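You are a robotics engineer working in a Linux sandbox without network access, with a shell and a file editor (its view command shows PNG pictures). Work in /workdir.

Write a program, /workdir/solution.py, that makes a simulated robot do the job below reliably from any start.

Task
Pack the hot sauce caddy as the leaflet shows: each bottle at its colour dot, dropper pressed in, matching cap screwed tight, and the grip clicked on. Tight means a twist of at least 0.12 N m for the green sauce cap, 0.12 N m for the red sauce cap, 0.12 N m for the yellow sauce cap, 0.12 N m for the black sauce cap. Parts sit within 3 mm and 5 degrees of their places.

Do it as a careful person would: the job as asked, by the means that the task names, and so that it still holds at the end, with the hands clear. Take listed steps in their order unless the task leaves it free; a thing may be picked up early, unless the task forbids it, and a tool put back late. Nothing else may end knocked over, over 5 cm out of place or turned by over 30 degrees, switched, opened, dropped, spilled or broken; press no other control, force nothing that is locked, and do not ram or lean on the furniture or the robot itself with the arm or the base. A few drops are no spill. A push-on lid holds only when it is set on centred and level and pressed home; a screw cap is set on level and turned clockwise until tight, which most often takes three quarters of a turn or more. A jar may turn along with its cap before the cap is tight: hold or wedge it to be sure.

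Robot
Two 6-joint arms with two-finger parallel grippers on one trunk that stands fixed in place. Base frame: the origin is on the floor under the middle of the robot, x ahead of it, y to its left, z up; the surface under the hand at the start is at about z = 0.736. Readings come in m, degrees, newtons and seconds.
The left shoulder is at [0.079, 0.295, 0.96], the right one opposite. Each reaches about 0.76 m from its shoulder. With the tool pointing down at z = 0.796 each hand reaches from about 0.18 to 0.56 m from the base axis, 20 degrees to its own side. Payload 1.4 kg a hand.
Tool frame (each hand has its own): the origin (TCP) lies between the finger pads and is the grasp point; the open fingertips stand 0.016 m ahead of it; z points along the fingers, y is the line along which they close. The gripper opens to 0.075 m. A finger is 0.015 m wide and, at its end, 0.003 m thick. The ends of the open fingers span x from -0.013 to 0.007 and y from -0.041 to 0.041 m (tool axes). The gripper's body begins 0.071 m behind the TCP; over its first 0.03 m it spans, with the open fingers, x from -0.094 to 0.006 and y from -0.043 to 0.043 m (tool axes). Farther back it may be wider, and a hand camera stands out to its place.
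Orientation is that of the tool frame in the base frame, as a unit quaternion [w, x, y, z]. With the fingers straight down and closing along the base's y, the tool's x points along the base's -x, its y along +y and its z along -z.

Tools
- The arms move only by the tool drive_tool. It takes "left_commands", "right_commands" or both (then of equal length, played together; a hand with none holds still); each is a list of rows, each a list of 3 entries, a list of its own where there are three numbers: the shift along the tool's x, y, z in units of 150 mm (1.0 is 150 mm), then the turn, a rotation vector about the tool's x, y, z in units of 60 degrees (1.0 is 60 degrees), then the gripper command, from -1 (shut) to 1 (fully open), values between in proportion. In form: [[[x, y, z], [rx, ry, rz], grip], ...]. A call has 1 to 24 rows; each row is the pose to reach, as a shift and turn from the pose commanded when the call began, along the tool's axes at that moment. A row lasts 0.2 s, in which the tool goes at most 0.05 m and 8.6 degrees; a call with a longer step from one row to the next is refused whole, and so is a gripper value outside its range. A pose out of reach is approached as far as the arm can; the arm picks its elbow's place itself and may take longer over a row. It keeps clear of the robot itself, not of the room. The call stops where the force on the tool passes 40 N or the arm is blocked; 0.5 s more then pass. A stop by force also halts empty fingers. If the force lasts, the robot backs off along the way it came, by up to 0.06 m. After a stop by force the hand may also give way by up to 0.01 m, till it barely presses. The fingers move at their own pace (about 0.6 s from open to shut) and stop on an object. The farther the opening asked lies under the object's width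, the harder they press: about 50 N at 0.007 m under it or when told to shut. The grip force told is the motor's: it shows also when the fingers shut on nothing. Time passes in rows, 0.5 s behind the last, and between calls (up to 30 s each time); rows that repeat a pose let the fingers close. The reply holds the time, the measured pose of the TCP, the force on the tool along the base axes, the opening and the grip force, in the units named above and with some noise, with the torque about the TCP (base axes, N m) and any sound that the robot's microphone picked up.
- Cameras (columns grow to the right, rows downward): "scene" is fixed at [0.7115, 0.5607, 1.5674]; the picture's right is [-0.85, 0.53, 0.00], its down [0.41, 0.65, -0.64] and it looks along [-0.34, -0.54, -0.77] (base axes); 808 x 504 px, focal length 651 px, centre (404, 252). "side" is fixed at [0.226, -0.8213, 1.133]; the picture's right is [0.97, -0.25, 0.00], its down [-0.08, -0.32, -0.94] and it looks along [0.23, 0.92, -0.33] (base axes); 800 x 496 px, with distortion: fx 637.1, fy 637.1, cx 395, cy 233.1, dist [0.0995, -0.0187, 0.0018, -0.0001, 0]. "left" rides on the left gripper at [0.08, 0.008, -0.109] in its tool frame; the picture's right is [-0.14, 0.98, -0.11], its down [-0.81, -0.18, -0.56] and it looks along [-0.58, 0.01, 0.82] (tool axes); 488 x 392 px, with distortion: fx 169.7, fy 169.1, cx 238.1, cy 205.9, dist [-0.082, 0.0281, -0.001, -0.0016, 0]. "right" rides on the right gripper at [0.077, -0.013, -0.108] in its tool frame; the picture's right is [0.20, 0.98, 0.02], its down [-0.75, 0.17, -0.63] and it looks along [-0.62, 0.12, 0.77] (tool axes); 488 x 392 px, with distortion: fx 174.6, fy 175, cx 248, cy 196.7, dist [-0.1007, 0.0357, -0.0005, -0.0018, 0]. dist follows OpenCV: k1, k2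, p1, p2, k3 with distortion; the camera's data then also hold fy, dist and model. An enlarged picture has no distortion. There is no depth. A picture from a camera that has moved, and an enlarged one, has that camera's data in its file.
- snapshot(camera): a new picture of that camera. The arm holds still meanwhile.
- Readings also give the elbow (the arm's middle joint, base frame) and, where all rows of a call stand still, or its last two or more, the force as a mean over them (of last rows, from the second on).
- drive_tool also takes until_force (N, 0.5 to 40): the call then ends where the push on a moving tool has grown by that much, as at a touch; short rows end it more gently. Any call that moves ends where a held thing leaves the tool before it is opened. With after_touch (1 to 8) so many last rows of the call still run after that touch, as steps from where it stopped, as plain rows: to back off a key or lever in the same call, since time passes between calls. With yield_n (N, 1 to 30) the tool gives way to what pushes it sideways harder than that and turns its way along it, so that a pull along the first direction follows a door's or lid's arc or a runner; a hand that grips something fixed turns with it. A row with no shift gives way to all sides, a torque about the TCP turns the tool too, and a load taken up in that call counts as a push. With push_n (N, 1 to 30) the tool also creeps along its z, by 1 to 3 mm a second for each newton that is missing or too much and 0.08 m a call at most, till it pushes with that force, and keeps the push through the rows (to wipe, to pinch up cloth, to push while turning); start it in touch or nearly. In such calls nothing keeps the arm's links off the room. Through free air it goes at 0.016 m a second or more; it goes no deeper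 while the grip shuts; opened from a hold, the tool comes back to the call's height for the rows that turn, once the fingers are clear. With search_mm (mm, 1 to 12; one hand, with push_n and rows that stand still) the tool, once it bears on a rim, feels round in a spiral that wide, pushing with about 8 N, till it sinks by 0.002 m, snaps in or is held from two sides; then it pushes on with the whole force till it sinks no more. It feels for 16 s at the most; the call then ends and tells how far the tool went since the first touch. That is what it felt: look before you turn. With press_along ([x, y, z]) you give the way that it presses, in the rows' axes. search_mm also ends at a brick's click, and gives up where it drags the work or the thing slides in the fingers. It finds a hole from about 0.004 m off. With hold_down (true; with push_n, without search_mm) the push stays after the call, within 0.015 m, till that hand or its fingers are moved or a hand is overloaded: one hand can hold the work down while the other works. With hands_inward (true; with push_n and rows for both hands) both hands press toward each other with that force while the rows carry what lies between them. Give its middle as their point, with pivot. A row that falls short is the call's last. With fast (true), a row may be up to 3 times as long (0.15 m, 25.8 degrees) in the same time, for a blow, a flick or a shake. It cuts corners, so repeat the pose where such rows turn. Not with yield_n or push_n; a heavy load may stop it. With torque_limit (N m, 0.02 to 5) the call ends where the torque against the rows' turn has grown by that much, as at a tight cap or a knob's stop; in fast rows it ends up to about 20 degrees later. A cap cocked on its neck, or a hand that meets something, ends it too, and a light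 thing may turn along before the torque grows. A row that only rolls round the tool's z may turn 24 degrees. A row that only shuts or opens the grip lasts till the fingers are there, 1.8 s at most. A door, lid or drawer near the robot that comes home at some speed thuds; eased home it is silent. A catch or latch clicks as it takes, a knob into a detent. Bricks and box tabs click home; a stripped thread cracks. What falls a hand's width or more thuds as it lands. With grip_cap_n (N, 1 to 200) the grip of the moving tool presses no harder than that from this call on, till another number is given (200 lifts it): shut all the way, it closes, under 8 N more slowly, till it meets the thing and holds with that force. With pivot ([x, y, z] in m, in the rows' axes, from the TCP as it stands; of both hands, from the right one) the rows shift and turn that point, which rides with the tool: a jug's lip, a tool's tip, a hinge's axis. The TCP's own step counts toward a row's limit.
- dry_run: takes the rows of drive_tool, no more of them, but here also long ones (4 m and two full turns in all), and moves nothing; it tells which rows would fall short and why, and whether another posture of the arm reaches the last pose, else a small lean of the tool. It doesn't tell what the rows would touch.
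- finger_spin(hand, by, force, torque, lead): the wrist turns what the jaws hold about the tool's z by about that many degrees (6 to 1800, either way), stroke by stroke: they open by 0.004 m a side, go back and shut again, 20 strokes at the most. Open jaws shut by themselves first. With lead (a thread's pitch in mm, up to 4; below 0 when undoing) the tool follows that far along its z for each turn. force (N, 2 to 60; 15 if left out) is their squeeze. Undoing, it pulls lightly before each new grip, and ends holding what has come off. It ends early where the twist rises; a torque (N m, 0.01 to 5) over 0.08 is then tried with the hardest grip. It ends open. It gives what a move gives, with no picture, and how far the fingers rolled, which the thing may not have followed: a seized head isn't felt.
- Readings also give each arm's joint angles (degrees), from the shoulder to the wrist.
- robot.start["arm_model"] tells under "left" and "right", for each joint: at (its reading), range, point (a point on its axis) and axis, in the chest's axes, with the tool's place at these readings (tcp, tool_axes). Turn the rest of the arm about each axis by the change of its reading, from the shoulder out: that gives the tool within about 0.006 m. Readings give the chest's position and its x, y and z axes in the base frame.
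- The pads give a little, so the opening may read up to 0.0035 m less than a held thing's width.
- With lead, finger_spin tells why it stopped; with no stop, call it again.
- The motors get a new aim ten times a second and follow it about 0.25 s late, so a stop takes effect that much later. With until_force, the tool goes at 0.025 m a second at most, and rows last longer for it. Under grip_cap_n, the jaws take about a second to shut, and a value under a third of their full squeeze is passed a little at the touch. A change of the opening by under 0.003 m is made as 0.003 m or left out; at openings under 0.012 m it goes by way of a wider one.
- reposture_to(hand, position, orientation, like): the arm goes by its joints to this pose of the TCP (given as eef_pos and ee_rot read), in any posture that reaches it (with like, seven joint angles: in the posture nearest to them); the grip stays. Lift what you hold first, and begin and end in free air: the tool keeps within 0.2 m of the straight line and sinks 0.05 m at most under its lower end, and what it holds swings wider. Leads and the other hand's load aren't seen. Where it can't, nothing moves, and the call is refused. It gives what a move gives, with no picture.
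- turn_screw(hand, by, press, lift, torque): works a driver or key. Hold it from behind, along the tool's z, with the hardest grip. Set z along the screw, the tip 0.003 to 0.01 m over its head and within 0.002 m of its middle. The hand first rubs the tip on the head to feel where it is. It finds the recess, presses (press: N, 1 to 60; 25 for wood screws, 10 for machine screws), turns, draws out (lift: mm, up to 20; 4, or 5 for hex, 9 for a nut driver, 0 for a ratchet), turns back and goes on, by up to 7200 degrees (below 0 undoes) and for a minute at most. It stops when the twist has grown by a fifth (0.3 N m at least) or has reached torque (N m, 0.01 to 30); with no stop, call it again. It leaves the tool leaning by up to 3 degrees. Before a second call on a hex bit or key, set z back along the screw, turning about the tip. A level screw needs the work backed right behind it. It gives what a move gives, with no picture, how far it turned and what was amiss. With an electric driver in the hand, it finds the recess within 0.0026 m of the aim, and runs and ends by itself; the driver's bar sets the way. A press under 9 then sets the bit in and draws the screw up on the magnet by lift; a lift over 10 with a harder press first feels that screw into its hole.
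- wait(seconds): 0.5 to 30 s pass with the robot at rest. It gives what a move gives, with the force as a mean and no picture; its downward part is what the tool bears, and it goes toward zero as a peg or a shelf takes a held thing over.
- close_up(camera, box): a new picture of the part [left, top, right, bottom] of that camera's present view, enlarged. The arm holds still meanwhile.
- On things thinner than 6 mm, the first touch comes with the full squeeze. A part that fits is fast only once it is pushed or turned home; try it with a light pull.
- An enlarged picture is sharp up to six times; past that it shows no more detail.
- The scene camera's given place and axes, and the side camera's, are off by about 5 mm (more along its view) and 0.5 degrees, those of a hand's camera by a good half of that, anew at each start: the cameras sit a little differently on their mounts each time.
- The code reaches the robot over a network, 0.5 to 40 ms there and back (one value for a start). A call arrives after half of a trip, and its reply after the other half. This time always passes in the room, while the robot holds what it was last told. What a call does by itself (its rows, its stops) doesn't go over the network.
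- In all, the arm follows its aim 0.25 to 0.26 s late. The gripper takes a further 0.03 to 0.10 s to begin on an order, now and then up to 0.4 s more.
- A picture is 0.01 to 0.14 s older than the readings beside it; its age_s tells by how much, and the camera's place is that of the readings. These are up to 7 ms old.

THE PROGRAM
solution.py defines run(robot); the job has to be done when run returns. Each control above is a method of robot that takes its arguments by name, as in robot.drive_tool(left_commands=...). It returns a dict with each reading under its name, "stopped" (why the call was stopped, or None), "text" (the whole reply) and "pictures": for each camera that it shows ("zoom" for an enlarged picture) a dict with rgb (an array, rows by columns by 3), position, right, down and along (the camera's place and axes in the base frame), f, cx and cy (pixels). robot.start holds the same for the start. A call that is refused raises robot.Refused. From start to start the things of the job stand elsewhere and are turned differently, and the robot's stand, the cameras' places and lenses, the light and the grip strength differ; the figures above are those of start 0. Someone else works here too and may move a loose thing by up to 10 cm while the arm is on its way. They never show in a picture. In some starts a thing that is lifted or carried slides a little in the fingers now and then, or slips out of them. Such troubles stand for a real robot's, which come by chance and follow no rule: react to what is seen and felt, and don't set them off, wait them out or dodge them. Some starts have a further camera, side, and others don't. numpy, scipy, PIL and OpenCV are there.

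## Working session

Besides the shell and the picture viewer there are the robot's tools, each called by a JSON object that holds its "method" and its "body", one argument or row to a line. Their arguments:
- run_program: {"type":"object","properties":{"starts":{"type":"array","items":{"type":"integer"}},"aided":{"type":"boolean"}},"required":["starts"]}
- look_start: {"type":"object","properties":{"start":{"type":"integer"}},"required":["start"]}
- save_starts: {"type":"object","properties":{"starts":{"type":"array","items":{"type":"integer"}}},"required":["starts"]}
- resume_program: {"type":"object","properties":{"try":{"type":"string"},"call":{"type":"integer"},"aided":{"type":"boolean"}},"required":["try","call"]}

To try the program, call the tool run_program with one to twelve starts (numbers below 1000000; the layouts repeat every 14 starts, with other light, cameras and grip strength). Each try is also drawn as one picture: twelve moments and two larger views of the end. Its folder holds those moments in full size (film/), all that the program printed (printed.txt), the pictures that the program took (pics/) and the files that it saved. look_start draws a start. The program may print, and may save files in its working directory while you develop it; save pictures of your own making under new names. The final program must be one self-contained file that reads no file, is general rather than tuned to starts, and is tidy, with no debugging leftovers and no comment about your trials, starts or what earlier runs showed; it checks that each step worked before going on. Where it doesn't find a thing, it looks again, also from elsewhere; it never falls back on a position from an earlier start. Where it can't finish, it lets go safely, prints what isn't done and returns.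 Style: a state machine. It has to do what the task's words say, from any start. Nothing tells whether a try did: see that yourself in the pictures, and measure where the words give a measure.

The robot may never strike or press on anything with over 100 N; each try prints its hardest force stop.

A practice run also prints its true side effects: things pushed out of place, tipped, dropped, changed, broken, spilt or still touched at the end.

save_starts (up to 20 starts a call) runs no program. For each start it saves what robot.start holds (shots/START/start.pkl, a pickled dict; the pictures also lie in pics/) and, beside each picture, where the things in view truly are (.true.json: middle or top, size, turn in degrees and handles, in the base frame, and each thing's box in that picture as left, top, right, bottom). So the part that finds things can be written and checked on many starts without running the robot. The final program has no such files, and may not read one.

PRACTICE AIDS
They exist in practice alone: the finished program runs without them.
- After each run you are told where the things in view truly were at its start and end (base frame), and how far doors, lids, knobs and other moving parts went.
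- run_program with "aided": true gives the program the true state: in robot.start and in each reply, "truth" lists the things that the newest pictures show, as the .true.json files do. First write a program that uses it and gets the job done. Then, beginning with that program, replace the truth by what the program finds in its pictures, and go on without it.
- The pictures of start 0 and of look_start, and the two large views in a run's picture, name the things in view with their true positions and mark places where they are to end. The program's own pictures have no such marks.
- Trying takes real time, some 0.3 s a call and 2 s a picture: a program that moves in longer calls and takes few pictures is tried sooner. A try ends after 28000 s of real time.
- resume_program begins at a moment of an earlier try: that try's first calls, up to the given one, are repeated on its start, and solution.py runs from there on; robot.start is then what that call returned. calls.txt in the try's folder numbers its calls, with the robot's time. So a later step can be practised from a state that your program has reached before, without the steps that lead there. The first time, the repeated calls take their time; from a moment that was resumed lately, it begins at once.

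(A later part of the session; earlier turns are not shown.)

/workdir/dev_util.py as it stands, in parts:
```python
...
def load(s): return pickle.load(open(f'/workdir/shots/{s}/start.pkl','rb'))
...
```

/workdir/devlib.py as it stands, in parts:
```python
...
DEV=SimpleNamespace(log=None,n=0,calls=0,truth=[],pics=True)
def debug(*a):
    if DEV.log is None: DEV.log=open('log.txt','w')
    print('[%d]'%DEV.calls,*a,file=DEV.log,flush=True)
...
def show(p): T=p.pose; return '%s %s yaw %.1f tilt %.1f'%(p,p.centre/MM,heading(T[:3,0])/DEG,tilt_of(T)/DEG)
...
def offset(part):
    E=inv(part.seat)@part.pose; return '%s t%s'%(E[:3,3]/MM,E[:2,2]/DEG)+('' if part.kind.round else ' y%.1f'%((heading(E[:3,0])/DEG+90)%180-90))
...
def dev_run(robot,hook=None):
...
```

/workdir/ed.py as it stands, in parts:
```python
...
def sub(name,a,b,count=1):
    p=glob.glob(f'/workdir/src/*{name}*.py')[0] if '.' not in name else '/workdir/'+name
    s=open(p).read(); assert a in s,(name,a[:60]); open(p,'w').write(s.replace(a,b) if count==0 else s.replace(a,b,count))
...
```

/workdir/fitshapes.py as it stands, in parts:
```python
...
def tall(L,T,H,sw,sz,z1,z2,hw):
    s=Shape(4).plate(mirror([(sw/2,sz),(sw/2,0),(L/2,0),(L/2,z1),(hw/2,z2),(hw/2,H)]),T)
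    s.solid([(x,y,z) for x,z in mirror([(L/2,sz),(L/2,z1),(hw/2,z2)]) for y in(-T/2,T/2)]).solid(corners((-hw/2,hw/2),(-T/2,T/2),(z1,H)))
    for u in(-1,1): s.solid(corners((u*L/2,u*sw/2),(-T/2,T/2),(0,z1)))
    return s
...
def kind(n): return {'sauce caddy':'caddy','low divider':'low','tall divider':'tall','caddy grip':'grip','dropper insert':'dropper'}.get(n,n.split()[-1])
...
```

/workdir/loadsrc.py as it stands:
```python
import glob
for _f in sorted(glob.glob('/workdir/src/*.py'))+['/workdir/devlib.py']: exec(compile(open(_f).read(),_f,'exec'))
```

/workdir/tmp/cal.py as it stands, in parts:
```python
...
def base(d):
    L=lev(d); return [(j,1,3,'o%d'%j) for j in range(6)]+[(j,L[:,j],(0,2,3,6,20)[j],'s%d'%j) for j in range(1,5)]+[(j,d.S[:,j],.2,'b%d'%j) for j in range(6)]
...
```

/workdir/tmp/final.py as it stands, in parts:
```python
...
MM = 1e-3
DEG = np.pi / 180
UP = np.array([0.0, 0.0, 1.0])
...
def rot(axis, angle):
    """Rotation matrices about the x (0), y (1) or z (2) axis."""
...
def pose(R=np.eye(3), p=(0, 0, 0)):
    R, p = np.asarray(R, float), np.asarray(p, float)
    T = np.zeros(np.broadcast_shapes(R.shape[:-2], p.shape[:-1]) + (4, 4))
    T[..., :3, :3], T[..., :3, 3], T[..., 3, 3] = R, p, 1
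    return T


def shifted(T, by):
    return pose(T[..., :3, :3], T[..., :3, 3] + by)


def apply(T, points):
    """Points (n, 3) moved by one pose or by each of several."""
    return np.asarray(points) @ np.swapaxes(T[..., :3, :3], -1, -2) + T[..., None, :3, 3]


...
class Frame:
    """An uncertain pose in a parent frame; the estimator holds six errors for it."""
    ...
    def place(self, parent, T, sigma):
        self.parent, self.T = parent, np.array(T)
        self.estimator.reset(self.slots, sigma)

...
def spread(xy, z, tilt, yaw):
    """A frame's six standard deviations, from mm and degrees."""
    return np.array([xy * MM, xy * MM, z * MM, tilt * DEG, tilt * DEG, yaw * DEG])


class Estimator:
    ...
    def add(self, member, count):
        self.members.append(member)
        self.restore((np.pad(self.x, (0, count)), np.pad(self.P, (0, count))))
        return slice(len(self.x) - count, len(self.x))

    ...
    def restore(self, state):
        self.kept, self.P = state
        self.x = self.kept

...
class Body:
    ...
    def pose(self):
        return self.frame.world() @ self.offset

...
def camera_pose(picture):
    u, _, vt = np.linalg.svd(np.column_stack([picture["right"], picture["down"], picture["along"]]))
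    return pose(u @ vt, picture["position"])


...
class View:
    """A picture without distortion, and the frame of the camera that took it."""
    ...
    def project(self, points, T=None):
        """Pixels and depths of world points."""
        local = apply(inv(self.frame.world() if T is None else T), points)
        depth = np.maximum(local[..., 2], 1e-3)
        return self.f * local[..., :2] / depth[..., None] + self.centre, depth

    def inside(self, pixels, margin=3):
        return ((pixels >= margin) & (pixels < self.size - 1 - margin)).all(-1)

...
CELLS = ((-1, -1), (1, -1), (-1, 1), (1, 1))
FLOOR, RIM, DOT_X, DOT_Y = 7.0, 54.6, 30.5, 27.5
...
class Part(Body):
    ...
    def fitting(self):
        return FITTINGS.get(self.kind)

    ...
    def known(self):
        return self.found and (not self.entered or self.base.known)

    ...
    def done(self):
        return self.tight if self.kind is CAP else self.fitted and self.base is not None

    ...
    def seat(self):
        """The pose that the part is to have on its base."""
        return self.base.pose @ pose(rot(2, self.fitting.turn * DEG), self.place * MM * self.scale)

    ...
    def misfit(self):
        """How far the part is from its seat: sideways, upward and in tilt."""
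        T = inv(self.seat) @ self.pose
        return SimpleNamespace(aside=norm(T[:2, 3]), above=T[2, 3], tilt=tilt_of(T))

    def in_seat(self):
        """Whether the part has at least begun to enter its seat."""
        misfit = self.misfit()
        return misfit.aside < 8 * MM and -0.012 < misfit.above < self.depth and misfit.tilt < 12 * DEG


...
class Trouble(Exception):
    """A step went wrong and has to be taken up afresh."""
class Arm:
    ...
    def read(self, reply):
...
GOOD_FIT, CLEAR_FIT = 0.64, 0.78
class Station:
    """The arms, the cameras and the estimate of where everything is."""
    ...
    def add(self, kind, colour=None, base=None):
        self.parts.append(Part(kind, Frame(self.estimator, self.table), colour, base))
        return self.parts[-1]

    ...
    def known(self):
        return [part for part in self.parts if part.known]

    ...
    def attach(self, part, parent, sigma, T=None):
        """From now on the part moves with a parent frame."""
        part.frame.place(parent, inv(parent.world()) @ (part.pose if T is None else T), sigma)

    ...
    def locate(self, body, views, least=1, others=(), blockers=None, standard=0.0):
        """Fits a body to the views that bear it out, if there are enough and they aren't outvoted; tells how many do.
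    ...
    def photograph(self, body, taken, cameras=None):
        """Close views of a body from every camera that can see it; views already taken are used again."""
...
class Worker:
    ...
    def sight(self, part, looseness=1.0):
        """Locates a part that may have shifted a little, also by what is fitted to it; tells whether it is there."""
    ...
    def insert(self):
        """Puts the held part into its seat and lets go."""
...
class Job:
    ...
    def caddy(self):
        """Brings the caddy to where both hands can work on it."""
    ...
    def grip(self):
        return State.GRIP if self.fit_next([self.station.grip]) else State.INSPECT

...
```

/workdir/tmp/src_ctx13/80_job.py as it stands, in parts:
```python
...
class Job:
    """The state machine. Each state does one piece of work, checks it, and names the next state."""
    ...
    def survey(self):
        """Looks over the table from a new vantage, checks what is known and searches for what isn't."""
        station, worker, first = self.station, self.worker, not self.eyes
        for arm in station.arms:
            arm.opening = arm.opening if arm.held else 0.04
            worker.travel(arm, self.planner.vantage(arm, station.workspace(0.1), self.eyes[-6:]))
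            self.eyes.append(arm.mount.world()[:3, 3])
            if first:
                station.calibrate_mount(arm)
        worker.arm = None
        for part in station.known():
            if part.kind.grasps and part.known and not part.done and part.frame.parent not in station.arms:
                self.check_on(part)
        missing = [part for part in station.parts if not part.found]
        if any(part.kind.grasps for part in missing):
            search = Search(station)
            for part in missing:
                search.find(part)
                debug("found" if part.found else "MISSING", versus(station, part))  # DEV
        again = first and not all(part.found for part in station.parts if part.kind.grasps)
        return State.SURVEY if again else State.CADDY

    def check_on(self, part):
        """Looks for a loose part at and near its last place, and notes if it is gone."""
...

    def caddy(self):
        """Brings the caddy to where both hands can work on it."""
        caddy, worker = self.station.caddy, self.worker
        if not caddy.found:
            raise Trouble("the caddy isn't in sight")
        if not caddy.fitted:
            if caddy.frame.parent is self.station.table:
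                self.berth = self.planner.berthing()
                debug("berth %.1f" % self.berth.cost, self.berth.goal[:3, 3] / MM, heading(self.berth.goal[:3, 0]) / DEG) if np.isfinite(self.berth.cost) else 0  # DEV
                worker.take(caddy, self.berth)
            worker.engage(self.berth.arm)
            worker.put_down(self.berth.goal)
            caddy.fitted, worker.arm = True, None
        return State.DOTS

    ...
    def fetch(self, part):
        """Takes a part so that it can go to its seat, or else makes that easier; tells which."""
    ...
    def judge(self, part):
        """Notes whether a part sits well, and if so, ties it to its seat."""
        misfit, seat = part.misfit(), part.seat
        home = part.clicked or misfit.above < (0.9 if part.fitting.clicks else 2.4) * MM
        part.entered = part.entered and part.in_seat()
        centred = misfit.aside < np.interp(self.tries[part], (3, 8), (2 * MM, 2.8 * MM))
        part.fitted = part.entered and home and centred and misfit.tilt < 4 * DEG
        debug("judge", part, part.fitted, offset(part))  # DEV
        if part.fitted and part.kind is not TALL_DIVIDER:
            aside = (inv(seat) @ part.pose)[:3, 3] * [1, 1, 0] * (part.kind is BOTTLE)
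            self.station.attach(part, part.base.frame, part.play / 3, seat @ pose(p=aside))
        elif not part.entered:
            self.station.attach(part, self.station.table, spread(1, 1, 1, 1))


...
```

```bash
cd /workdir && cat > tmp/endfit.py <<'EOF'
import sys,json
exec(open('/workdir/loadsrc.py').read())
DEV.pics=False; DEV.log=open('/dev/null','w')
import dev_util
run,cx,cy,cz,yaw,gz=sys.argv[1],*map(float,sys.argv[2:7])
st=Station(SimpleNamespace(start=dev_util.load(0))); e=st.estimator; e.size=(gz-cz)/155.9; s=e.size*MM
st.table.T[2,3]=cz*MM-27.3*s
c=st.caddy.frame; c.place(st.table,pose(rot(2,yaw*DEG),(cx*MM,cy*MM,0)),spread(.3,0,0,.3))
st.low.frame.place(c,pose(rot(2,np.pi/2),(0,0,FLOOR*s)),spread(.3,0,.2,.2)); st.tall.frame.place(c,pose(p=(0,0,FLOOR*s)),spread(.3,0,.5,.2)); st.grip.frame.place(st.tall.frame,pose(p=(0,0,164.5*s)),spread(.3,.3,.5,.5))
for b,k,cell in zip(st.bottles,st.caps,CELLS):
    b.place[:2]=np.multiply(cell,(DOT_X,DOT_Y)); b.frame.place(c,pose(p=b.place*s),spread(2,0,.1,0)); k.frame.place(b.frame,pose(p=124*s*UP),spread(.1,.4,.1,0))
for p in (st.caddy,st.low,st.tall,st.grip,*st.bottles,*st.caps): p.found=True
fs=sorted(glob.glob('/workdir/runs/'+run+'/pics/*zoom.json'),key=lambda f:int(f.split('/')[-1].split('_')[0]))
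calls=[l.split()[-1] for l in open('/workdir/runs/'+run+'/calls.txt')]; n=0
while calls[-1-n]=='close_up': n+=1
frames={}; views=[]
for f in fs[-n:]:
    p=json.load(open(f)); p['rgb']=cv2.imread(f[:-4]+'png')[...,::-1].copy(); key=tuple(np.round(p['position'],1))
    if key not in frames: frames[key]=Frame(e,None,camera_pose(p),spread(6,6,.5,.5) if p['rgb'].shape[1]>600 else spread(8,8,3,3))
    views.append(View(p,frames[key]))
print(n,'pictures',len(frames),'cameras')
def pick(b):
    out=[]
    for fr in frames.values():
        vs=[v for v in views if v.frame is fr and v.inside(v.project(apply(b.sized,b.shape.vertices))[0]).mean()>.9]
        if vs: out.append(max(vs,key=lambda v:v.f))
    return out
print('caddy',[st.locate(st.caddy,[next(v for v in views if v.frame is fr)],blockers=st.known()) for fr in frames.values()])
for b in (st.caddy,st.tall,st.grip,*st.caps,*st.bottles): print(b,st.locate(b,pick(b),blockers=st.known()),len(pick(b)),end='; ')
print('\nscale %.4f'%st.scale,show(st.caddy))
for b in st.bottles: print(show(b),offset(b),'aside %.2f'%(b.misfit().aside/MM))
EOF
python tmp/endfit.py 054_start119 389.7 -1.7 777 180 935; python tmp/endfit.py 054_start125 385.6 14 769 -1 920;  python tmp/endfit.py 052_start100 389.7 -12.3 773 180 920; grep -h -B2 "STOPPED.*held thing" runs/*/log.txt | cut -c1-150 | tail -70
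```

```text
36 pictures 4 cameras
caddy [1, 1, 1, 1]
caddy 4 4; tall divider 2 4; grip 4 4; green cap 3 4; red cap 3 4; yellow cap 2 4; black cap 4 4; green bottle 2 4; red bottle 3 4; yellow bottle 2 4; black bottle 3 4; 
scale 1.0155 caddy [389.7  -1.7 777.7] yaw 179.9 tilt 0.0
green bottle [419.0  25.2 827.1] yaw 179.9 tilt 0.1 [ 1.8  0.9 -0.0] t[-0.1  0.1] aside 1.97
red bottle [357.2  26.2 827.1] yaw 179.9 tilt 0.1 [ 1.6 -0.1 -0.0] t[-0.1  0.1] aside 1.64
yellow bottle [420.7 -29.2 827.1] yaw 179.9 tilt 0.1 [-0.1 -0.3 -0.0] t[ 0.0 -0.1] aside 0.33
black bottle [359.3 -27.9 827.1] yaw 179.9 tilt 0.1 [-0.5 -1.6 -0.0] t[-0.0 -0.1] aside 1.68
36 pictures 4 cameras
caddy [1, 1, 1, 1]
caddy 4 4; tall divider 2 4; grip 4 4; green cap 4 4; red cap 3 4; yellow cap 3 4; black cap 2 4; green bottle 4 4; red bottle 3 4; yellow bottle 1 4; black bottle 1 4; 
scale 0.9697 caddy [385.6  14.0 764.5] yaw -1.0 tilt 0.0
green bottle [355.5 -12.5 811.7] yaw -1.0 tilt 0.1 [-0.1 -0.4 -0.0] t[0.0 0.0] aside 0.40
red bottle [414.4 -14.4 811.7] yaw -1.0 tilt 0.0 [-0.4 -1.2 -0.0] t[ 0.0 -0.0] aside 1.27
yellow bottle [355.2  42.1 811.7] yaw -1.0 tilt 0.0 [-1.4  0.9 -0.0] t[ 0.0 -0.0] aside 1.68
black bottle [414.2  39.3 811.7] yaw -1.0 tilt 0.0 [-1.5 -0.8 -0.0] t[ 0.0 -0.0] aside 1.69
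35 pictures 4 cameras
caddy [1, 1, 1, 1]
caddy 4 4; tall divider 2 4; grip 4 4; green cap 3 4; red cap 3 4; yellow cap 2 4; black cap 4 4; green bottle 2 4; red bottle 3 4; yellow bottle 2 4; black bottle 2 4; 
scale 0.9449 caddy [389.7 -12.3 772.6] yaw 179.9 tilt 0.0
green bottle [417.7  15.0 818.6] yaw 179.9 tilt 0.1 [ 0.9 -1.4 -0.0] t[-0.0  0.1] aside 1.67
red bottle [359.5  14.3 818.6] yaw 179.9 tilt 0.1 [ 1.5 -0.6 -0.0] t[-0.0  0.1] aside 1.62
yellow bottle [417.7 -37.6 818.6] yaw 179.9 tilt 0.0 [ 0.8 -0.7 -0.0] t[-0.0 -0.0] aside 1.06
black bottle [361.0 -40.1 818.6] yaw 179.9 tilt 0.1 [-0.2  1.9 -0.0] t[ 0.0 -0.1] aside 1.92
[302] held black bottle [490.4 199.7 829.3] yaw -0.0 tilt 0.2 | true [489.0 204.0 827.0] yaw -177.0 tilt 0 [0.2 0.0 0.0] [-0.4 -0.5  0.6]
[302] route left short 0.0 [18.5  1.4] 19
[303] STOPPED stopped in row 6 (left hand): the held thing left the tool; the commanded pose is now the measured one
--
[1834] held red cap [482.2 467.0 761.8] yaw -9.2 tilt 0.7 | true [481.0 472.0 760.0] yaw 124.0 tilt 0 [-0.1 -0.0  0.0] [-0.3 -0.1  0.2]
[1834] route left short 0.0 [11.9 10.1] 26
[1835] STOPPED stopped in row 16 (left hand): the held thing left the tool; the commanded pose is now the measured one
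--
[771] held dropper [ 481.9 -272.0  774.9] yaw -8.2 tilt 1.3 | true [ 484.0 -277.0  777.0] yaw -161.0 tilt 5 [ 0.3  0.5 -0.0] [ 0.4 -0.2  1.6]
[771] route right short 0.0 [11.8 12.9] 45
[772] STOPPED stopped in row 14 (right hand): the held thing left the tool; the commanded pose is now the measured one
--
[361]   settle [1.5 0.5]
[362] grasp black bottle [540.3 326.1 814.1] yaw -7.2 tilt 0.2 | true [539.0 326.0 812.0] yaw -50.0 tilt 0 miss 0.5 gap 20.3 of 21.2
[363] STOPPED stopped in row 5 (left hand): the held thing left the tool; the commanded pose is now the measured one
--
[1062]   fit yellow cap x2 21 #484 le 0.90/0.8 d3.6 #485 si 0.97/0.9 d3.7
[1066]   settle [24.4 24.3 24.3 24.3 24.3]
[1068] STOPPED stopped in row 10 (right hand): the held thing left the tool; the commanded pose is now the measured one
--
[380]   settle [2.0 1.9 1.3 0.8 0.6]
[381] grasp red bottle [421.7 133.9 823.4] yaw 170.9 tilt 0.1 | true [420.0 133.0 823.0] yaw 87.0 tilt 0 gap 20.9 of 21.1
[382] STOPPED stopped in row 5 (left hand): the held thing left the tool; the commanded pose is now the measured one
--
[280]   settle [1.8 1.2 1.0 0.8 0.6]
[281] grasp black bottle [489.1 200.7 810.9] yaw 174.1 tilt 0.1 | true [487.0 204.0 810.0] yaw -177.0 tilt 0 gap 21.0 of 21.5
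[282] STOPPED stopped in row 5 (left hand): the held thing left the tool; the commanded pose is now the measured one
--
[1671] held black cap [417.3 264.2 776.0] yaw -5.0 tilt 0.2 | true [416.0 268.0 774.0] yaw -89.0 tilt 0 [-0.0  0.0  0.0] [-0.9 -0.2  0.1]
[1671] route left cost 0.57 [17.2  8.7] 45 [ 0 61  1]
[1672] STOPPED stopped in row 10 (left hand): the held thing left the tool; the commanded pose is now the measured one
--
[209] route left cost 0.35 [30.0 30.0] 1 [0 1]
[210] route right cost 0.25 [30.0 30.0] 1 [0 1]
[211] STOPPED stopped in row 13 (right hand): the held thing left the tool; the commanded pose is now the measured one
--
[458]   settle [1.6 0.9 1.3 1.7 0.9 0.4]
[459] grasp red bottle [624.9 275.7 809.8] yaw 174.0 tilt 0.1 | true [623.0 280.0 810.0] yaw 135.0 tilt 1 gap 21.0 of 21.5
[460] STOPPED stopped in row 5 (left hand): the held thing left the tool; the commanded pose is now the measured one
--
[1197] regain left  [-0.1  0.2 -0.3  0.6 -0.1 -0.4]
[1201] route left cost 1.25 [-1.8 30.0] 116 [ 0 47  1]
[1202] STOPPED stopped in row 13 (left hand): the held thing left the tool; the commanded pose is now the measured one
--
[595]   settle [1.1 0.4]
[596] grasp green bottle [568.1 342.2 827.3] yaw -7.4 tilt 0.1 | true [568.0 345.0 826.0] yaw 142.0 tilt 0 gap 21.8 of 22.3
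[597] STOPPED stopped in row 5 (left hand): the held thing left the tool; the commanded pose is now the measured one
--
[2513] held black cap [394.0 402.3 792.4] yaw -11.1 tilt 0.3 | true [393.0 407.0 788.0] yaw 157.0 tilt 0 [-0.1  0.2  0.0] [ 0.2 -0.2 -0.0]
[2513] route left cost 0.78 [16.6  9.6] 65 [ 0 15  1]
[2514] STOPPED stopped in row 7 (left hand): the held thing left the tool; the commanded pose is now the measured one
```

```bash
cd /workdir && grep -c look_in_seat src/80_job.py; cat > tmp/e20.py <<'EOF'
import sys; sys.path.insert(0,'/workdir')
from ed import *
sub('job','''                self.check_on(part)
        missing =''','''                self.check_on(part)
        for part in station.parts:
            if not part.found and part.base and part.base.known and part.misfit().aside < 0.04:
                self.look_in_seat(part)
        missing =''')
sub('job','''    def caddy(self):
''','''    def look_in_seat(self, part):
        """Looks whether a part that went missing over its seat has dropped into it or onto it."""
        station, last = self.station, part.pose
        self.worker.sight(part.base)
        station.attach(part, part.base.frame, spread(1.5, 1.5, 1, 0.5), part.seat)
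        partway = shifted(part.seat, np.outer((0.5, 1), part.depth * UP))
        standard = CLEAR_FIT if part.kind.small else (GOOD_FIT + CLEAR_FIT) / 2
        part.found = station.locate(part, station.photograph(part, []), others=partway, standard=standard) > 0
        part.entered = part.found and part.in_seat()
        debug("in seat", part, part.found, part.entered, offset(part))  # DEV
        if not part.entered:
            station.attach(part, station.table, spread(1, 1, 1, 1), part.pose if part.found else last)
        elif not part.fitting.clicks:
            self.judge(part)

    def caddy(self):
''')
sub('job','(3, 8), (2 * MM, 2.8 * MM))','(3, 9), (1.7 * MM, 2.8 * MM))')
EOF
python tmp/e20.py && cat > solution.py <<'EOF'
exec(open('/workdir/loadsrc.py').read())
def forgetful(job):
    """Belief-only test: the program is made to think that a part went missing over its seat."""
    if DEV.start==124: return
    st=job.station; done=set(); fetch,judge=Job.fetch,Job.judge; order={}
    def chosen(p):
        l=order.setdefault(p.kind,[])
        if p not in l: l.append(p)
        return l.index(p) in (0,3)
    def forget(p,tag):
        done.add((p,tag)); debug('FORGET',tag,p)
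        st.attach(p,st.table,spread(1,1,1,1),shifted(p.seat,(p.depth+.01)*UP)); p.found=p.entered=p.fitted=p.clicked=False
        raise Trouble('test')
    def f(self,p):
        if (p,'absent') not in done and not p.entered and chosen(p) and order[p.kind].index(p)==(3 if p.kind.round else 0): forget(p,'absent')
        return fetch(self,p)
    def j(self,p):
        judge(self,p)
        if p.fitted and (p,'present') not in done and chosen(p): forget(p,'present')
    Job.fetch,Job.judge=f,j
    import builtins
    globals()['print']=lambda s:None if s.endswith(': test') else builtins.print(s)
def run(robot): dev_run(robot,forgetful)
EOF
cp solution.py tmp/sol_forget.py; python -c "exec(open('/workdir/solution.py').read()); print('ok')"; cat noside.txt; rm -rf runs/046_*/pics runs/050_*/pics
```

```text
0
ok
43 45 52 53 63 66 68 71 74 77 80 62 65 75 79 82 85 88 91 94
```

{"method": "run_program", "body": {
  "starts": [124,75,76,77,78,79],
  "aided": true
}}

```text
start 124: the program ran to its end; ended at 2001 s after 2133 calls; force stops 0; side effects: none; picture: runs/055_start124/film.png
truly, at the start (base frame, m): sauce caddy middle [0.424, -0.056, 0.756], turned -91.0 degrees; low divider middle [0.461, -0.317, 0.761], turned 73.0 degrees; tall divider middle [0.538, -0.343, 0.821], turned 75.0 degrees; green sauce bottle middle [0.658, 0.145, 0.748], turned 88.0 degrees; red sauce bottle middle [0.439, 0.137, 0.804], turned 7.0 degrees; yellow sauce bottle middle [0.438, 0.208, 0.804], turned 3.0 degrees; black sauce bottle middle [0.512, 0.195, 0.804], turned 24.0 degrees; caddy grip middle [0.401, -0.29, 0.751], turned 89.0 degrees; dropper insert middle [0.372, -0.358, 0.748], turned 99.0 degrees; green sauce cap middle [0.347, 0.205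, 0.754], turned -158.0 degrees; dropper insert middle [0.495, -0.412, 0.748], turned -5.0 degrees; red sauce cap middle [0.436, 0.316, 0.744], turned 53.0 degrees; dropper insert middle [0.543, -0.248, 0.748], turned -24.0 degrees; yellow sauce cap middle [0.318, 0.071, 0.754], turned -148.0 degrees; dropper insert middle [0.331, -0.415, 0.739], turned -90.0 degrees; black sauce cap middle [0.351, 0.146, 0.754], turned 10.0 degrees
truly, at the end (base frame, m): sauce caddy middle [0.389, -0.025, 0.756], turned 0.0 degrees; low divider middle [0.389, -0.026, 0.758], turned 90.0 degrees; tall divider middle [0.389, -0.026, 0.818], turned 0.0 degrees; green sauce bottle middle [0.362, -0.051, 0.801], turned -24.0 degrees; red sauce bottle middle [0.417, -0.05, 0.801], turned 73.0 degrees; yellow sauce bottle middle [0.361, 0.0, 0.801], turned -70.0 degrees; black sauce bottle middle [0.417, 0.0, 0.801], turned -73.0 degrees; caddy grip middle [0.389, -0.026, 0.9], turned 1.0 degrees; dropper insert middle [0.361, 0.0, 0.867], turned -170.0 degrees; green sauce cap middle [0.362, -0.051, 0.865], turned -145.0 degrees; dropper insert middle [0.417, -0.05, 0.867], turned -2.0 degrees; red sauce cap middle [0.417, -0.05, 0.865], turned 70.0 degrees; dropper insert middle [0.362, -0.051, 0.867], turned -16.0 degrees; yellow sauce cap middle [0.361, 0.0, 0.865], turned -32.0 degrees; dropper insert middle [0.417, 0.0, 0.867], turned -15.0 degrees; black sauce cap middle [0.417, 0.0, 0.865], turned 97.0 degrees
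The caddy is packed.

start 75: the program crashed; ended at 0 s after 0 calls; force stops 0; side effects: none; picture: runs/055_start75/film.png
truly, at the start (base frame, m): sauce caddy middle [0.528, 0.037, 0.775], turned -79.0 degrees; low divider middle [0.516, -0.196, 0.78], turned 98.0 degrees; tall divider middle [0.567, -0.187, 0.849], turned 105.0 degrees; green sauce bottle middle [0.658, 0.291, 0.829], turned -67.0 degrees; red sauce bottle middle [0.581, 0.171, 0.829], turned 149.0 degrees; yellow sauce bottle middle [0.67, 0.166, 0.829], turned -131.0 degrees; black sauce bottle middle [0.528, 0.265, 0.829], turned 100.0 degrees; caddy grip middle [0.45, -0.224, 0.769], turned -115.0 degrees; dropper insert middle [0.561, -0.096, 0.765], turned 110.0 degrees; green sauce cap middle [0.358, 0.242, 0.76], turned -93.0 degrees; dropper insert middle [0.49, -0.34, 0.755], turned -64.0 degrees; red sauce cap middle [0.444, 0.432, 0.762], turned 7.0 degrees; dropper insert middle [0.487, -0.277, 0.765], turned -160.0 degrees; yellow sauce cap middle [0.455, 0.217, 0.772], turned -51.0 degrees; dropper insert middle [0.356, -0.258, 0.765], turned -99.0 degrees; black sauce cap middle [0.398, 0.281, 0.772], turned -123.0 degrees
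truly, at the end (base frame, m): sauce caddy middle [0.528, 0.037, 0.775], turned -79.0 degrees; low divider middle [0.516, -0.196, 0.78], turned 98.0 degrees; tall divider middle [0.567, -0.187, 0.849], turned 105.0 degrees; green sauce bottle middle [0.658, 0.291, 0.829], turned -67.0 degrees; red sauce bottle middle [0.581, 0.171, 0.829], turned 149.0 degrees; yellow sauce bottle middle [0.67, 0.166, 0.829], turned -131.0 degrees; black sauce bottle middle [0.528, 0.265, 0.829], turned 100.0 degrees; caddy grip middle [0.45, -0.224, 0.769], turned -115.0 degrees; dropper insert middle [0.561, -0.096, 0.765], turned 110.0 degrees; green sauce cap middle [0.358, 0.242, 0.76], turned -93.0 degrees; dropper insert middle [0.49, -0.34, 0.755], turned -64.0 degrees; red sauce cap middle [0.444, 0.432, 0.762], turned 7.0 degrees; dropper insert middle [0.487, -0.277, 0.765], turned -160.0 degrees; yellow sauce cap middle [0.455, 0.217, 0.772], turned -51.0 degrees; dropper insert middle [0.356, -0.258, 0.765], turned -99.0 degrees; black sauce cap middle [0.398, 0.281, 0.772], turned -123.0 degrees
Traceback (most recent call last):
  File "/workdir/devlib.py", line 84, in dev_run
    job.run(state)
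    ~~~~~~~^^^^^^^
  File "/workdir/src/80_job.py", line 35, in run
    checkpoint(self, state)  # DEV
    ~~~~~~~~~~^^^^^^^^^^^^^
  File "/workdir/devlib.py", line 71, in checkpoint
    if DEV.calls!=getattr(DEV,'ck',-1) or state.name in('DONE','GIVE_UP'): debug('STATE',state.name,'t %.0f cpu %.0f mb %d'%(getattr(DEV,'time',0),time.process_time(),resource.getrusage(0).ru_maxrss//1000))
                                                                           ~~~~~^^^^^^^^^^^^^^^^^^^^^^^^^^^^^^^^^^^^^^^^^^^^^^^^^^^^^^^^^^^^^^^^^^^^^^^^^^^^^^^^^^^^^^^^^^^^^^^^^^^^^^^^^^^^^^^^^^^^^^^^^^^^^^
  File "/workdir/devlib.py", line 7, in debug
    print('[%d]'%DEV.calls,*a,file=DEV.log,flush=True)
    ~~~~~^^^^^^^^^^^^^^^^^^^^^^^^^^^^^^^^^^^^^^^^^^^^^
TypeError: forgetful.<locals>.<lambda>() got an unexpected keyword argument 'file'

During handling of the above exception, another exception occurred:

Traceback (most recent call last):
  File "solution.py", line 23, in run
    def run(robot): dev_run(robot,forgetful)
                    ~~~~~~~^^^^^^^^^^^^^^^^^
  File "/workdir/devlib.py", line 86, in dev_run
    except Exception: debug(traceback.format_exc()); print(traceback.format_exc()[-150:])
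                      ~~~~~^^^^^^^^^^^^^^^^^^^^^^^^
  File "/workdir/devlib.py", line 7, in debug
    print('[%d]'%DEV.calls,*a,file=DEV.log,flush=True)
    ~~~~~^^^^^^^^^^^^^^^^^^^^^^^^^^^^^^^^^^^^^^^^^^^^^
TypeError: forgetful.<locals>.<lambda>() got an unexpected keyword argument 'file'

start 76: the program crashed; ended at 0 s after 0 calls; force stops 0; side effects: none; picture: runs/055_start76/film.png
truly, at the start (base frame, m): sauce caddy middle [0.584, 0.091, 0.762], turned 101.0 degrees; low divider middle [0.541, -0.19, 0.767], turned 82.0 degrees; tall divider middle [0.628, -0.196, 0.829], turned 80.0 degrees; green sauce bottle middle [0.582, 0.273, 0.812], turned -27.0 degrees; red sauce bottle middle [0.433, 0.301, 0.812], turned 50.0 degrees; yellow sauce bottle middle [0.543, 0.209, 0.812], turned -117.0 degrees; black sauce bottle middle [0.539, 0.327, 0.812], turned -50.0 degrees; caddy grip middle [0.471, -0.155, 0.757], turned 97.0 degrees; dropper insert middle [0.561, -0.281, 0.754], turned -30.0 degrees; green sauce cap middle [0.346, 0.244, 0.761], turned -27.0 degrees; dropper insert middle [0.505, -0.305, 0.744], turned -103.0 degrees; red sauce cap middle [0.346, 0.406, 0.75], turned 47.0 degrees; dropper insert middle [0.409, -0.173, 0.754], turned -115.0 degrees; yellow sauce cap middle [0.37, 0.155, 0.761], turned -82.0 degrees; dropper insert middle [0.478, -0.236, 0.754], turned 75.0 degrees; black sauce cap middle [0.356, 0.206, 0.761], turned -115.0 degrees
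truly, at the end (base frame, m): sauce caddy middle [0.584, 0.091, 0.762], turned 101.0 degrees; low divider middle [0.541, -0.19, 0.767], turned 82.0 degrees; tall divider middle [0.628, -0.196, 0.829], turned 80.0 degrees; green sauce bottle middle [0.582, 0.273, 0.812], turned -27.0 degrees; red sauce bottle middle [0.433, 0.301, 0.812], turned 50.0 degrees; yellow sauce bottle middle [0.543, 0.209, 0.812], turned -117.0 degrees; black sauce bottle middle [0.539, 0.327, 0.812], turned -50.0 degrees; caddy grip middle [0.471, -0.155, 0.757], turned 97.0 degrees; dropper insert middle [0.561, -0.281, 0.754], turned -30.0 degrees; green sauce cap middle [0.346, 0.244, 0.761], turned -27.0 degrees; dropper insert middle [0.505, -0.305, 0.744], turned -103.0 degrees; red sauce cap middle [0.346, 0.406, 0.75], turned 47.0 degrees; dropper insert middle [0.409, -0.173, 0.754], turned -115.0 degrees; yellow sauce cap middle [0.37, 0.155, 0.761], turned -82.0 degrees; dropper insert middle [0.478, -0.236, 0.754], turned 75.0 degrees; black sauce cap middle [0.356, 0.206, 0.761], turned -115.0 degrees
Traceback (most recent call last):
  File "/workdir/devlib.py", line 84, in dev_run
    job.run(state)
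    ~~~~~~~^^^^^^^
  File "/workdir/src/80_job.py", line 35, in run
    checkpoint(self, state)  # DEV
    ~~~~~~~~~~^^^^^^^^^^^^^
  File "/workdir/devlib.py", line 71, in checkpoint
    if DEV.calls!=getattr(DEV,'ck',-1) or state.name in('DONE','GIVE_UP'): debug('STATE',state.name,'t %.0f cpu %.0f mb %d'%(getattr(DEV,'time',0),time.process_time(),resource.getrusage(0).ru_maxrss//1000))
                                                                           ~~~~~^^^^^^^^^^^^^^^^^^^^^^^^^^^^^^^^^^^^^^^^^^^^^^^^^^^^^^^^^^^^^^^^^^^^^^^^^^^^^^^^^^^^^^^^^^^^^^^^^^^^^^^^^^^^^^^^^^^^^^^^^^^^^^
  File "/workdir/devlib.py", line 7, in debug
    print('[%d]'%DEV.calls,*a,file=DEV.log,flush=True)
    ~~~~~^^^^^^^^^^^^^^^^^^^^^^^^^^^^^^^^^^^^^^^^^^^^^
TypeError: forgetful.<locals>.<lambda>() got an unexpected keyword argument 'file'

During handling of the above exception, another exception occurred:

Traceback (most recent call last):
  File "solution.py", line 23, in run
    def run(robot): dev_run(robot,forgetful)
                    ~~~~~~~^^^^^^^^^^^^^^^^^
  File "/workdir/devlib.py", line 86, in dev_run
    except Exception: debug(traceback.format_exc()); print(traceback.format_exc()[-150:])
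                      ~~~~~^^^^^^^^^^^^^^^^^^^^^^^^
  File "/workdir/devlib.py", line 7, in debug
    print('[%d]'%DEV.calls,*a,file=DEV.log,flush=True)
    ~~~~~^^^^^^^^^^^^^^^^^^^^^^^^^^^^^^^^^^^^^^^^^^^^^
TypeError: forgetful.<locals>.<lambda>() got an unexpected keyword argument 'file'

start 77: the program crashed; ended at 0 s after 0 calls; force stops 0; side effects: none; picture: runs/055_start77/film.png
truly, at the start (base frame, m): sauce caddy middle [0.487, -0.014, 0.777], turned 140.0 degrees; low divider middle [0.504, -0.229, 0.783], turned 94.0 degrees; tall divider middle [0.575, -0.224, 0.849], turned 94.0 degrees; green sauce bottle middle [0.446, 0.288, 0.829], turned 132.0 degrees; red sauce bottle middle [0.469, 0.149, 0.829], turned 14.0 degrees; yellow sauce bottle middle [0.684, 0.357, 0.769], turned -83.0 degrees; black sauce bottle middle [0.587, 0.204, 0.829], turned 88.0 degrees; caddy grip middle [0.428, -0.177, 0.772], turned 42.0 degrees; dropper insert middle [0.367, -0.163, 0.771], turned -134.0 degrees; green sauce cap middle [0.383, 0.126, 0.774], turned -92.0 degrees; dropper insert middle [0.445, -0.331, 0.768], turned -32.0 degrees; red sauce cap middle [0.402, 0.415, 0.765], turned 40.0 degrees; dropper insert middle [0.543, -0.325, 0.768], turned 31.0 degrees; yellow sauce cap middle [0.353, 0.196, 0.774], turned 7.0 degrees; dropper insert middle [0.362, -0.239, 0.768], turned -174.0 degrees; black sauce cap middle [0.328, 0.233, 0.774], turned -90.0 degrees
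truly, at the end (base frame, m): sauce caddy middle [0.487, -0.014, 0.777], turned 140.0 degrees; low divider middle [0.504, -0.229, 0.783], turned 94.0 degrees; tall divider middle [0.575, -0.224, 0.849], turned 94.0 degrees; green sauce bottle middle [0.446, 0.288, 0.829], turned 132.0 degrees; red sauce bottle middle [0.469, 0.149, 0.829], turned 14.0 degrees; yellow sauce bottle middle [0.684, 0.357, 0.769], turned -83.0 degrees; black sauce bottle middle [0.587, 0.204, 0.829], turned 88.0 degrees; caddy grip middle [0.428, -0.177, 0.772], turned 42.0 degrees; dropper insert middle [0.367, -0.163, 0.771], turned -134.0 degrees; green sauce cap middle [0.383, 0.126, 0.774], turned -92.0 degrees; dropper insert middle [0.445, -0.331, 0.768], turned -32.0 degrees; red sauce cap middle [0.402, 0.415, 0.765], turned 40.0 degrees; dropper insert middle [0.543, -0.325, 0.768], turned 31.0 degrees; yellow sauce cap middle [0.353, 0.196, 0.774], turned 7.0 degrees; dropper insert middle [0.362, -0.239, 0.768], turned -174.0 degrees; black sauce cap middle [0.328, 0.233, 0.774], turned -90.0 degrees
Traceback (most recent call last):
  File "/workdir/devlib.py", line 84, in dev_run
    job.run(state)
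    ~~~~~~~^^^^^^^
  File "/workdir/src/80_job.py", line 35, in run
    checkpoint(self, state)  # DEV
    ~~~~~~~~~~^^^^^^^^^^^^^
  File "/workdir/devlib.py", line 71, in checkpoint
    if DEV.calls!=getattr(DEV,'ck',-1) or state.name in('DONE','GIVE_UP'): debug('STATE',state.name,'t %.0f cpu %.0f mb %d'%(getattr(DEV,'time',0),time.process_time(),resource.getrusage(0).ru_maxrss//1000))
                                                                           ~~~~~^^^^^^^^^^^^^^^^^^^^^^^^^^^^^^^^^^^^^^^^^^^^^^^^^^^^^^^^^^^^^^^^^^^^^^^^^^^^^^^^^^^^^^^^^^^^^^^^^^^^^^^^^^^^^^^^^^^^^^^^^^^^^^
  File "/workdir/devlib.py", line 7, in debug
    print('[%d]'%DEV.calls,*a,file=DEV.log,flush=True)
    ~~~~~^^^^^^^^^^^^^^^^^^^^^^^^^^^^^^^^^^^^^^^^^^^^^
TypeError: forgetful.<locals>.<lambda>() got an unexpected keyword argument 'file'

During handling of the above exception, another exception occurred:

Traceback (most recent call last):
  File "solution.py", line 23, in run
    def run(robot): dev_run(robot,forgetful)
                    ~~~~~~~^^^^^^^^^^^^^^^^^
  File "/workdir/devlib.py", line 86, in dev_run
    except Exception: debug(traceback.format_exc()); print(traceback.format_exc()[-150:])
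                      ~~~~~^^^^^^^^^^^^^^^^^^^^^^^^
  File "/workdir/devlib.py", line 7, in debug
    print('[%d]'%DEV.calls,*a,file=DEV.log,flush=True)
    ~~~~~^^^^^^^^^^^^^^^^^^^^^^^^^^^^^^^^^^^^^^^^^^^^^
TypeError: forgetful.<locals>.<lambda>() got an unexpected keyword argument 'file'

start 78: the program crashed; ended at 0 s after 0 calls; force stops 0; side effects: none; picture: runs/055_start78/film.png
truly, at the start (base frame, m): sauce caddy middle [0.518, -0.097, 0.768], turned 137.0 degrees; low divider middle [0.478, -0.325, 0.773], turned 84.0 degrees; tall divider middle [0.547, -0.332, 0.838], turned 84.0 degrees; green sauce bottle middle [0.462, 0.16, 0.82], turned 176.0 degrees; red sauce bottle middle [0.603, 0.084, 0.82], turned 89.0 degrees; yellow sauce bottle middle [0.466, 0.083, 0.82], turned 121.0 degrees; black sauce bottle middle [0.587, 0.14, 0.82], turned 122.0 degrees; caddy grip middle [0.418, -0.359, 0.762], turned -78.0 degrees; dropper insert middle [0.349, -0.448, 0.749], turned 12.0 degrees; green sauce cap middle [0.37, 0.091, 0.766], turned -169.0 degrees; dropper insert middle [0.303, -0.269, 0.749], turned 74.0 degrees; red sauce cap middle [0.384, 0.259, 0.766], turned 160.0 degrees; dropper insert middle [0.289, -0.327, 0.749], turned 105.0 degrees; yellow sauce cap middle [0.39, 0.141, 0.766], turned -147.0 degrees; dropper insert middle [0.384, -0.274, 0.759], turned 134.0 degrees; black sauce cap middle [0.338, 0.168, 0.766], turned -64.0 degrees
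truly, at the end (base frame, m): sauce caddy middle [0.518, -0.097, 0.768], turned 137.0 degrees; low divider middle [0.478, -0.325, 0.773], turned 84.0 degrees; tall divider middle [0.547, -0.332, 0.838], turned 84.0 degrees; green sauce bottle middle [0.462, 0.16, 0.82], turned 176.0 degrees; red sauce bottle middle [0.603, 0.084, 0.82], turned 89.0 degrees; yellow sauce bottle middle [0.466, 0.083, 0.82], turned 121.0 degrees; black sauce bottle middle [0.587, 0.14, 0.82], turned 122.0 degrees; caddy grip middle [0.418, -0.359, 0.762], turned -78.0 degrees; dropper insert middle [0.349, -0.448, 0.749], turned 12.0 degrees; green sauce cap middle [0.37, 0.091, 0.766], turned -169.0 degrees; dropper insert middle [0.303, -0.269, 0.749], turned 74.0 degrees; red sauce cap middle [0.384, 0.259, 0.766], turned 160.0 degrees; dropper insert middle [0.289, -0.327, 0.749], turned 105.0 degrees; yellow sauce cap middle [0.39, 0.141, 0.766], turned -147.0 degrees; dropper insert middle [0.384, -0.274, 0.759], turned 134.0 degrees; black sauce cap middle [0.338, 0.168, 0.766], turned -64.0 degrees
Traceback (most recent call last):
  File "/workdir/devlib.py", line 84, in dev_run
    job.run(state)
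    ~~~~~~~^^^^^^^
  File "/workdir/src/80_job.py", line 35, in run
    checkpoint(self, state)  # DEV
    ~~~~~~~~~~^^^^^^^^^^^^^
  File "/workdir/devlib.py", line 71, in checkpoint
    if DEV.calls!=getattr(DEV,'ck',-1) or state.name in('DONE','GIVE_UP'): debug('STATE',state.name,'t %.0f cpu %.0f mb %d'%(getattr(DEV,'time',0),time.process_time(),resource.getrusage(0).ru_maxrss//1000))
                                                                           ~~~~~^^^^^^^^^^^^^^^^^^^^^^^^^^^^^^^^^^^^^^^^^^^^^^^^^^^^^^^^^^^^^^^^^^^^^^^^^^^^^^^^^^^^^^^^^^^^^^^^^^^^^^^^^^^^^^^^^^^^^^^^^^^^^^
  File "/workdir/devlib.py", line 7, in debug
    print('[%d]'%DEV.calls,*a,file=DEV.log,flush=True)
    ~~~~~^^^^^^^^^^^^^^^^^^^^^^^^^^^^^^^^^^^^^^^^^^^^^
TypeError: forgetful.<locals>.<lambda>() got an unexpected keyword argument 'file'

During handling of the above exception, another exception occurred:

Traceback (most recent call last):
  File "solution.py", line 23, in run
    def run(robot): dev_run(robot,forgetful)
                    ~~~~~~~^^^^^^^^^^^^^^^^^
  File "/workdir/devlib.py", line 86, in dev_run
    except Exception: debug(traceback.format_exc()); print(traceback.format_exc()[-150:])
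                      ~~~~~^^^^^^^^^^^^^^^^^^^^^^^^
  File "/workdir/devlib.py", line 7, in debug
    print('[%d]'%DEV.calls,*a,file=DEV.log,flush=True)
    ~~~~~^^^^^^^^^^^^^^^^^^^^^^^^^^^^^^^^^^^^^^^^^^^^^
TypeError: forgetful.<locals>.<lambda>() got an unexpected keyword argument 'file'

start 79: the program crashed; ended at 0 s after 0 calls; force stops 0; side effects: none; picture: runs/055_start79/film.png
truly, at the start (base frame, m): sauce caddy middle [0.535, 0.013, 0.768], turned -17.0 degrees; low divider middle [0.503, -0.206, 0.773], turned 73.0 degrees; tall divider middle [0.574, -0.228, 0.842], turned 73.0 degrees; green sauce bottle middle [0.505, 0.201, 0.822], turned -142.0 degrees; red sauce bottle middle [0.583, 0.171, 0.822], turned -83.0 degrees; yellow sauce bottle middle [0.478, 0.303, 0.822], turned 110.0 degrees; black sauce bottle middle [0.582, 0.288, 0.822], turned 107.0 degrees; caddy grip middle [0.409, -0.189, 0.762], turned 47.0 degrees; dropper insert middle [0.4, -0.129, 0.758], turned -67.0 degrees; green sauce cap middle [0.407, 0.236, 0.765], turned -98.0 degrees; dropper insert middle [0.618, -0.203, 0.758], turned -54.0 degrees; red sauce cap middle [0.402, 0.411, 0.754], turned 162.0 degrees; dropper insert middle [0.451, -0.288, 0.758], turned 136.0 degrees; yellow sauce cap middle [0.372, 0.192, 0.765], turned 94.0 degrees; dropper insert middle [0.365, -0.258, 0.758], turned 92.0 degrees; black sauce cap middle [0.393, 0.308, 0.765], turned -153.0 degrees
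truly, at the end (base frame, m): sauce caddy middle [0.535, 0.013, 0.768], turned -17.0 degrees; low divider middle [0.503, -0.206, 0.773], turned 73.0 degrees; tall divider middle [0.574, -0.228, 0.842], turned 73.0 degrees; green sauce bottle middle [0.505, 0.201, 0.822], turned -142.0 degrees; red sauce bottle middle [0.583, 0.171, 0.822], turned -83.0 degrees; yellow sauce bottle middle [0.478, 0.303, 0.822], turned 110.0 degrees; black sauce bottle middle [0.582, 0.288, 0.822], turned 107.0 degrees; caddy grip middle [0.409, -0.189, 0.762], turned 47.0 degrees; dropper insert middle [0.4, -0.129, 0.758], turned -67.0 degrees; green sauce cap middle [0.407, 0.236, 0.765], turned -98.0 degrees; dropper insert middle [0.618, -0.203, 0.758], turned -54.0 degrees; red sauce cap middle [0.402, 0.411, 0.754], turned 162.0 degrees; dropper insert middle [0.451, -0.288, 0.758], turned 136.0 degrees; yellow sauce cap middle [0.372, 0.192, 0.765], turned 94.0 degrees; dropper insert middle [0.365, -0.258, 0.758], turned 92.0 degrees; black sauce cap middle [0.393, 0.308, 0.765], turned -153.0 degrees
Traceback (most recent call last):
  File "/workdir/devlib.py", line 84, in dev_run
    job.run(state)
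    ~~~~~~~^^^^^^^
  File "/workdir/src/80_job.py", line 35, in run
    checkpoint(self, state)  # DEV
    ~~~~~~~~~~^^^^^^^^^^^^^
  File "/workdir/devlib.py", line 71, in checkpoint
    if DEV.calls!=getattr(DEV,'ck',-1) or state.name in('DONE','GIVE_UP'): debug('STATE',state.name,'t %.0f cpu %.0f mb %d'%(getattr(DEV,'time',0),time.process_time(),resource.getrusage(0).ru_maxrss//1000))
                                                                           ~~~~~^^^^^^^^^^^^^^^^^^^^^^^^^^^^^^^^^^^^^^^^^^^^^^^^^^^^^^^^^^^^^^^^^^^^^^^^^^^^^^^^^^^^^^^^^^^^^^^^^^^^^^^^^^^^^^^^^^^^^^^^^^^^^^
  File "/workdir/devlib.py", line 7, in debug
    print('[%d]'%DEV.calls,*a,file=DEV.log,flush=True)
    ~~~~~^^^^^^^^^^^^^^^^^^^^^^^^^^^^^^^^^^^^^^^^^^^^^
TypeError: forgetful.<locals>.<lambda>() got an unexpected keyword argument 'file'

During handling of the above exception, another exception occurred:

Traceback (most recent call last):
  File "solution.py", line 23, in run
    def run(robot): dev_run(robot,forgetful)
                    ~~~~~~~^^^^^^^^^^^^^^^^^
  File "/workdir/devlib.py", line 86, in dev_run
    except Exception: debug(traceback.format_exc()); print(traceback.format_exc()[-150:])
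                      ~~~~~^^^^^^^^^^^^^^^^^^^^^^^^
  File "/workdir/devlib.py", line 7, in debug
    print('[%d]'%DEV.calls,*a,file=DEV.log,flush=True)
    ~~~~~^^^^^^^^^^^^^^^^^^^^^^^^^^^^^^^^^^^^^^^^^^^^^
TypeError: forgetful.<locals>.<lambda>() got an unexpected keyword argument 'file'
```

```bash
cd /workdir && python - <<'EOF'
s=open('solution.py').read()
s=s.replace("lambda s:None if s.endswith(': test') else builtins.print(s)","lambda *a,**k:None if not k and str(a[0]).endswith(': test') else builtins.print(*a,**k)")
open('solution.py','w').write(s); open('tmp/sol_forget.py','w').write(s)
EOF
cat > tmp/t1.py <<'EOF'
exec(open('/workdir/solution.py').read())
import dev_util
DEV.log=sys.stdout; DEV.start=75
robot=SimpleNamespace(start=dev_util.load(0))
cks=sorted(glob.glob('/workdir/runs/055_start124/ck/*.pkl')); job,state=restore(robot,cks[6]); forgetful(job); debug('x'); print('A: test'); print('B')
try: job.fetch(job.station.grip)
except Trouble as t: print('raised',t,job.station.grip.misfit())
job.station.photograph=lambda *a:[]
job.look_in_seat(job.station.grip); print(job.station.grip.misfit())
EOF
python tmp/t1.py
```

```text
[333] x
B
[333] FORGET absent grip
raised test namespace(aside=np.float64(1.0345653637665405e-05), above=np.float64(0.020594362905969943), tilt=np.float64(1.4901161193847656e-08))
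[333]   fit tall divider x2 0 
[333]   fit tall divider x2 0 
[333]   fit grip x2 0 
[333] in seat grip False False [0.0 0.0 0.0] t[-0.0  0.0] y0.0
namespace(aside=np.float64(1.0345653637665405e-05), above=np.float64(0.020594362905969943), tilt=np.float64(1.4901161193847656e-08))
```

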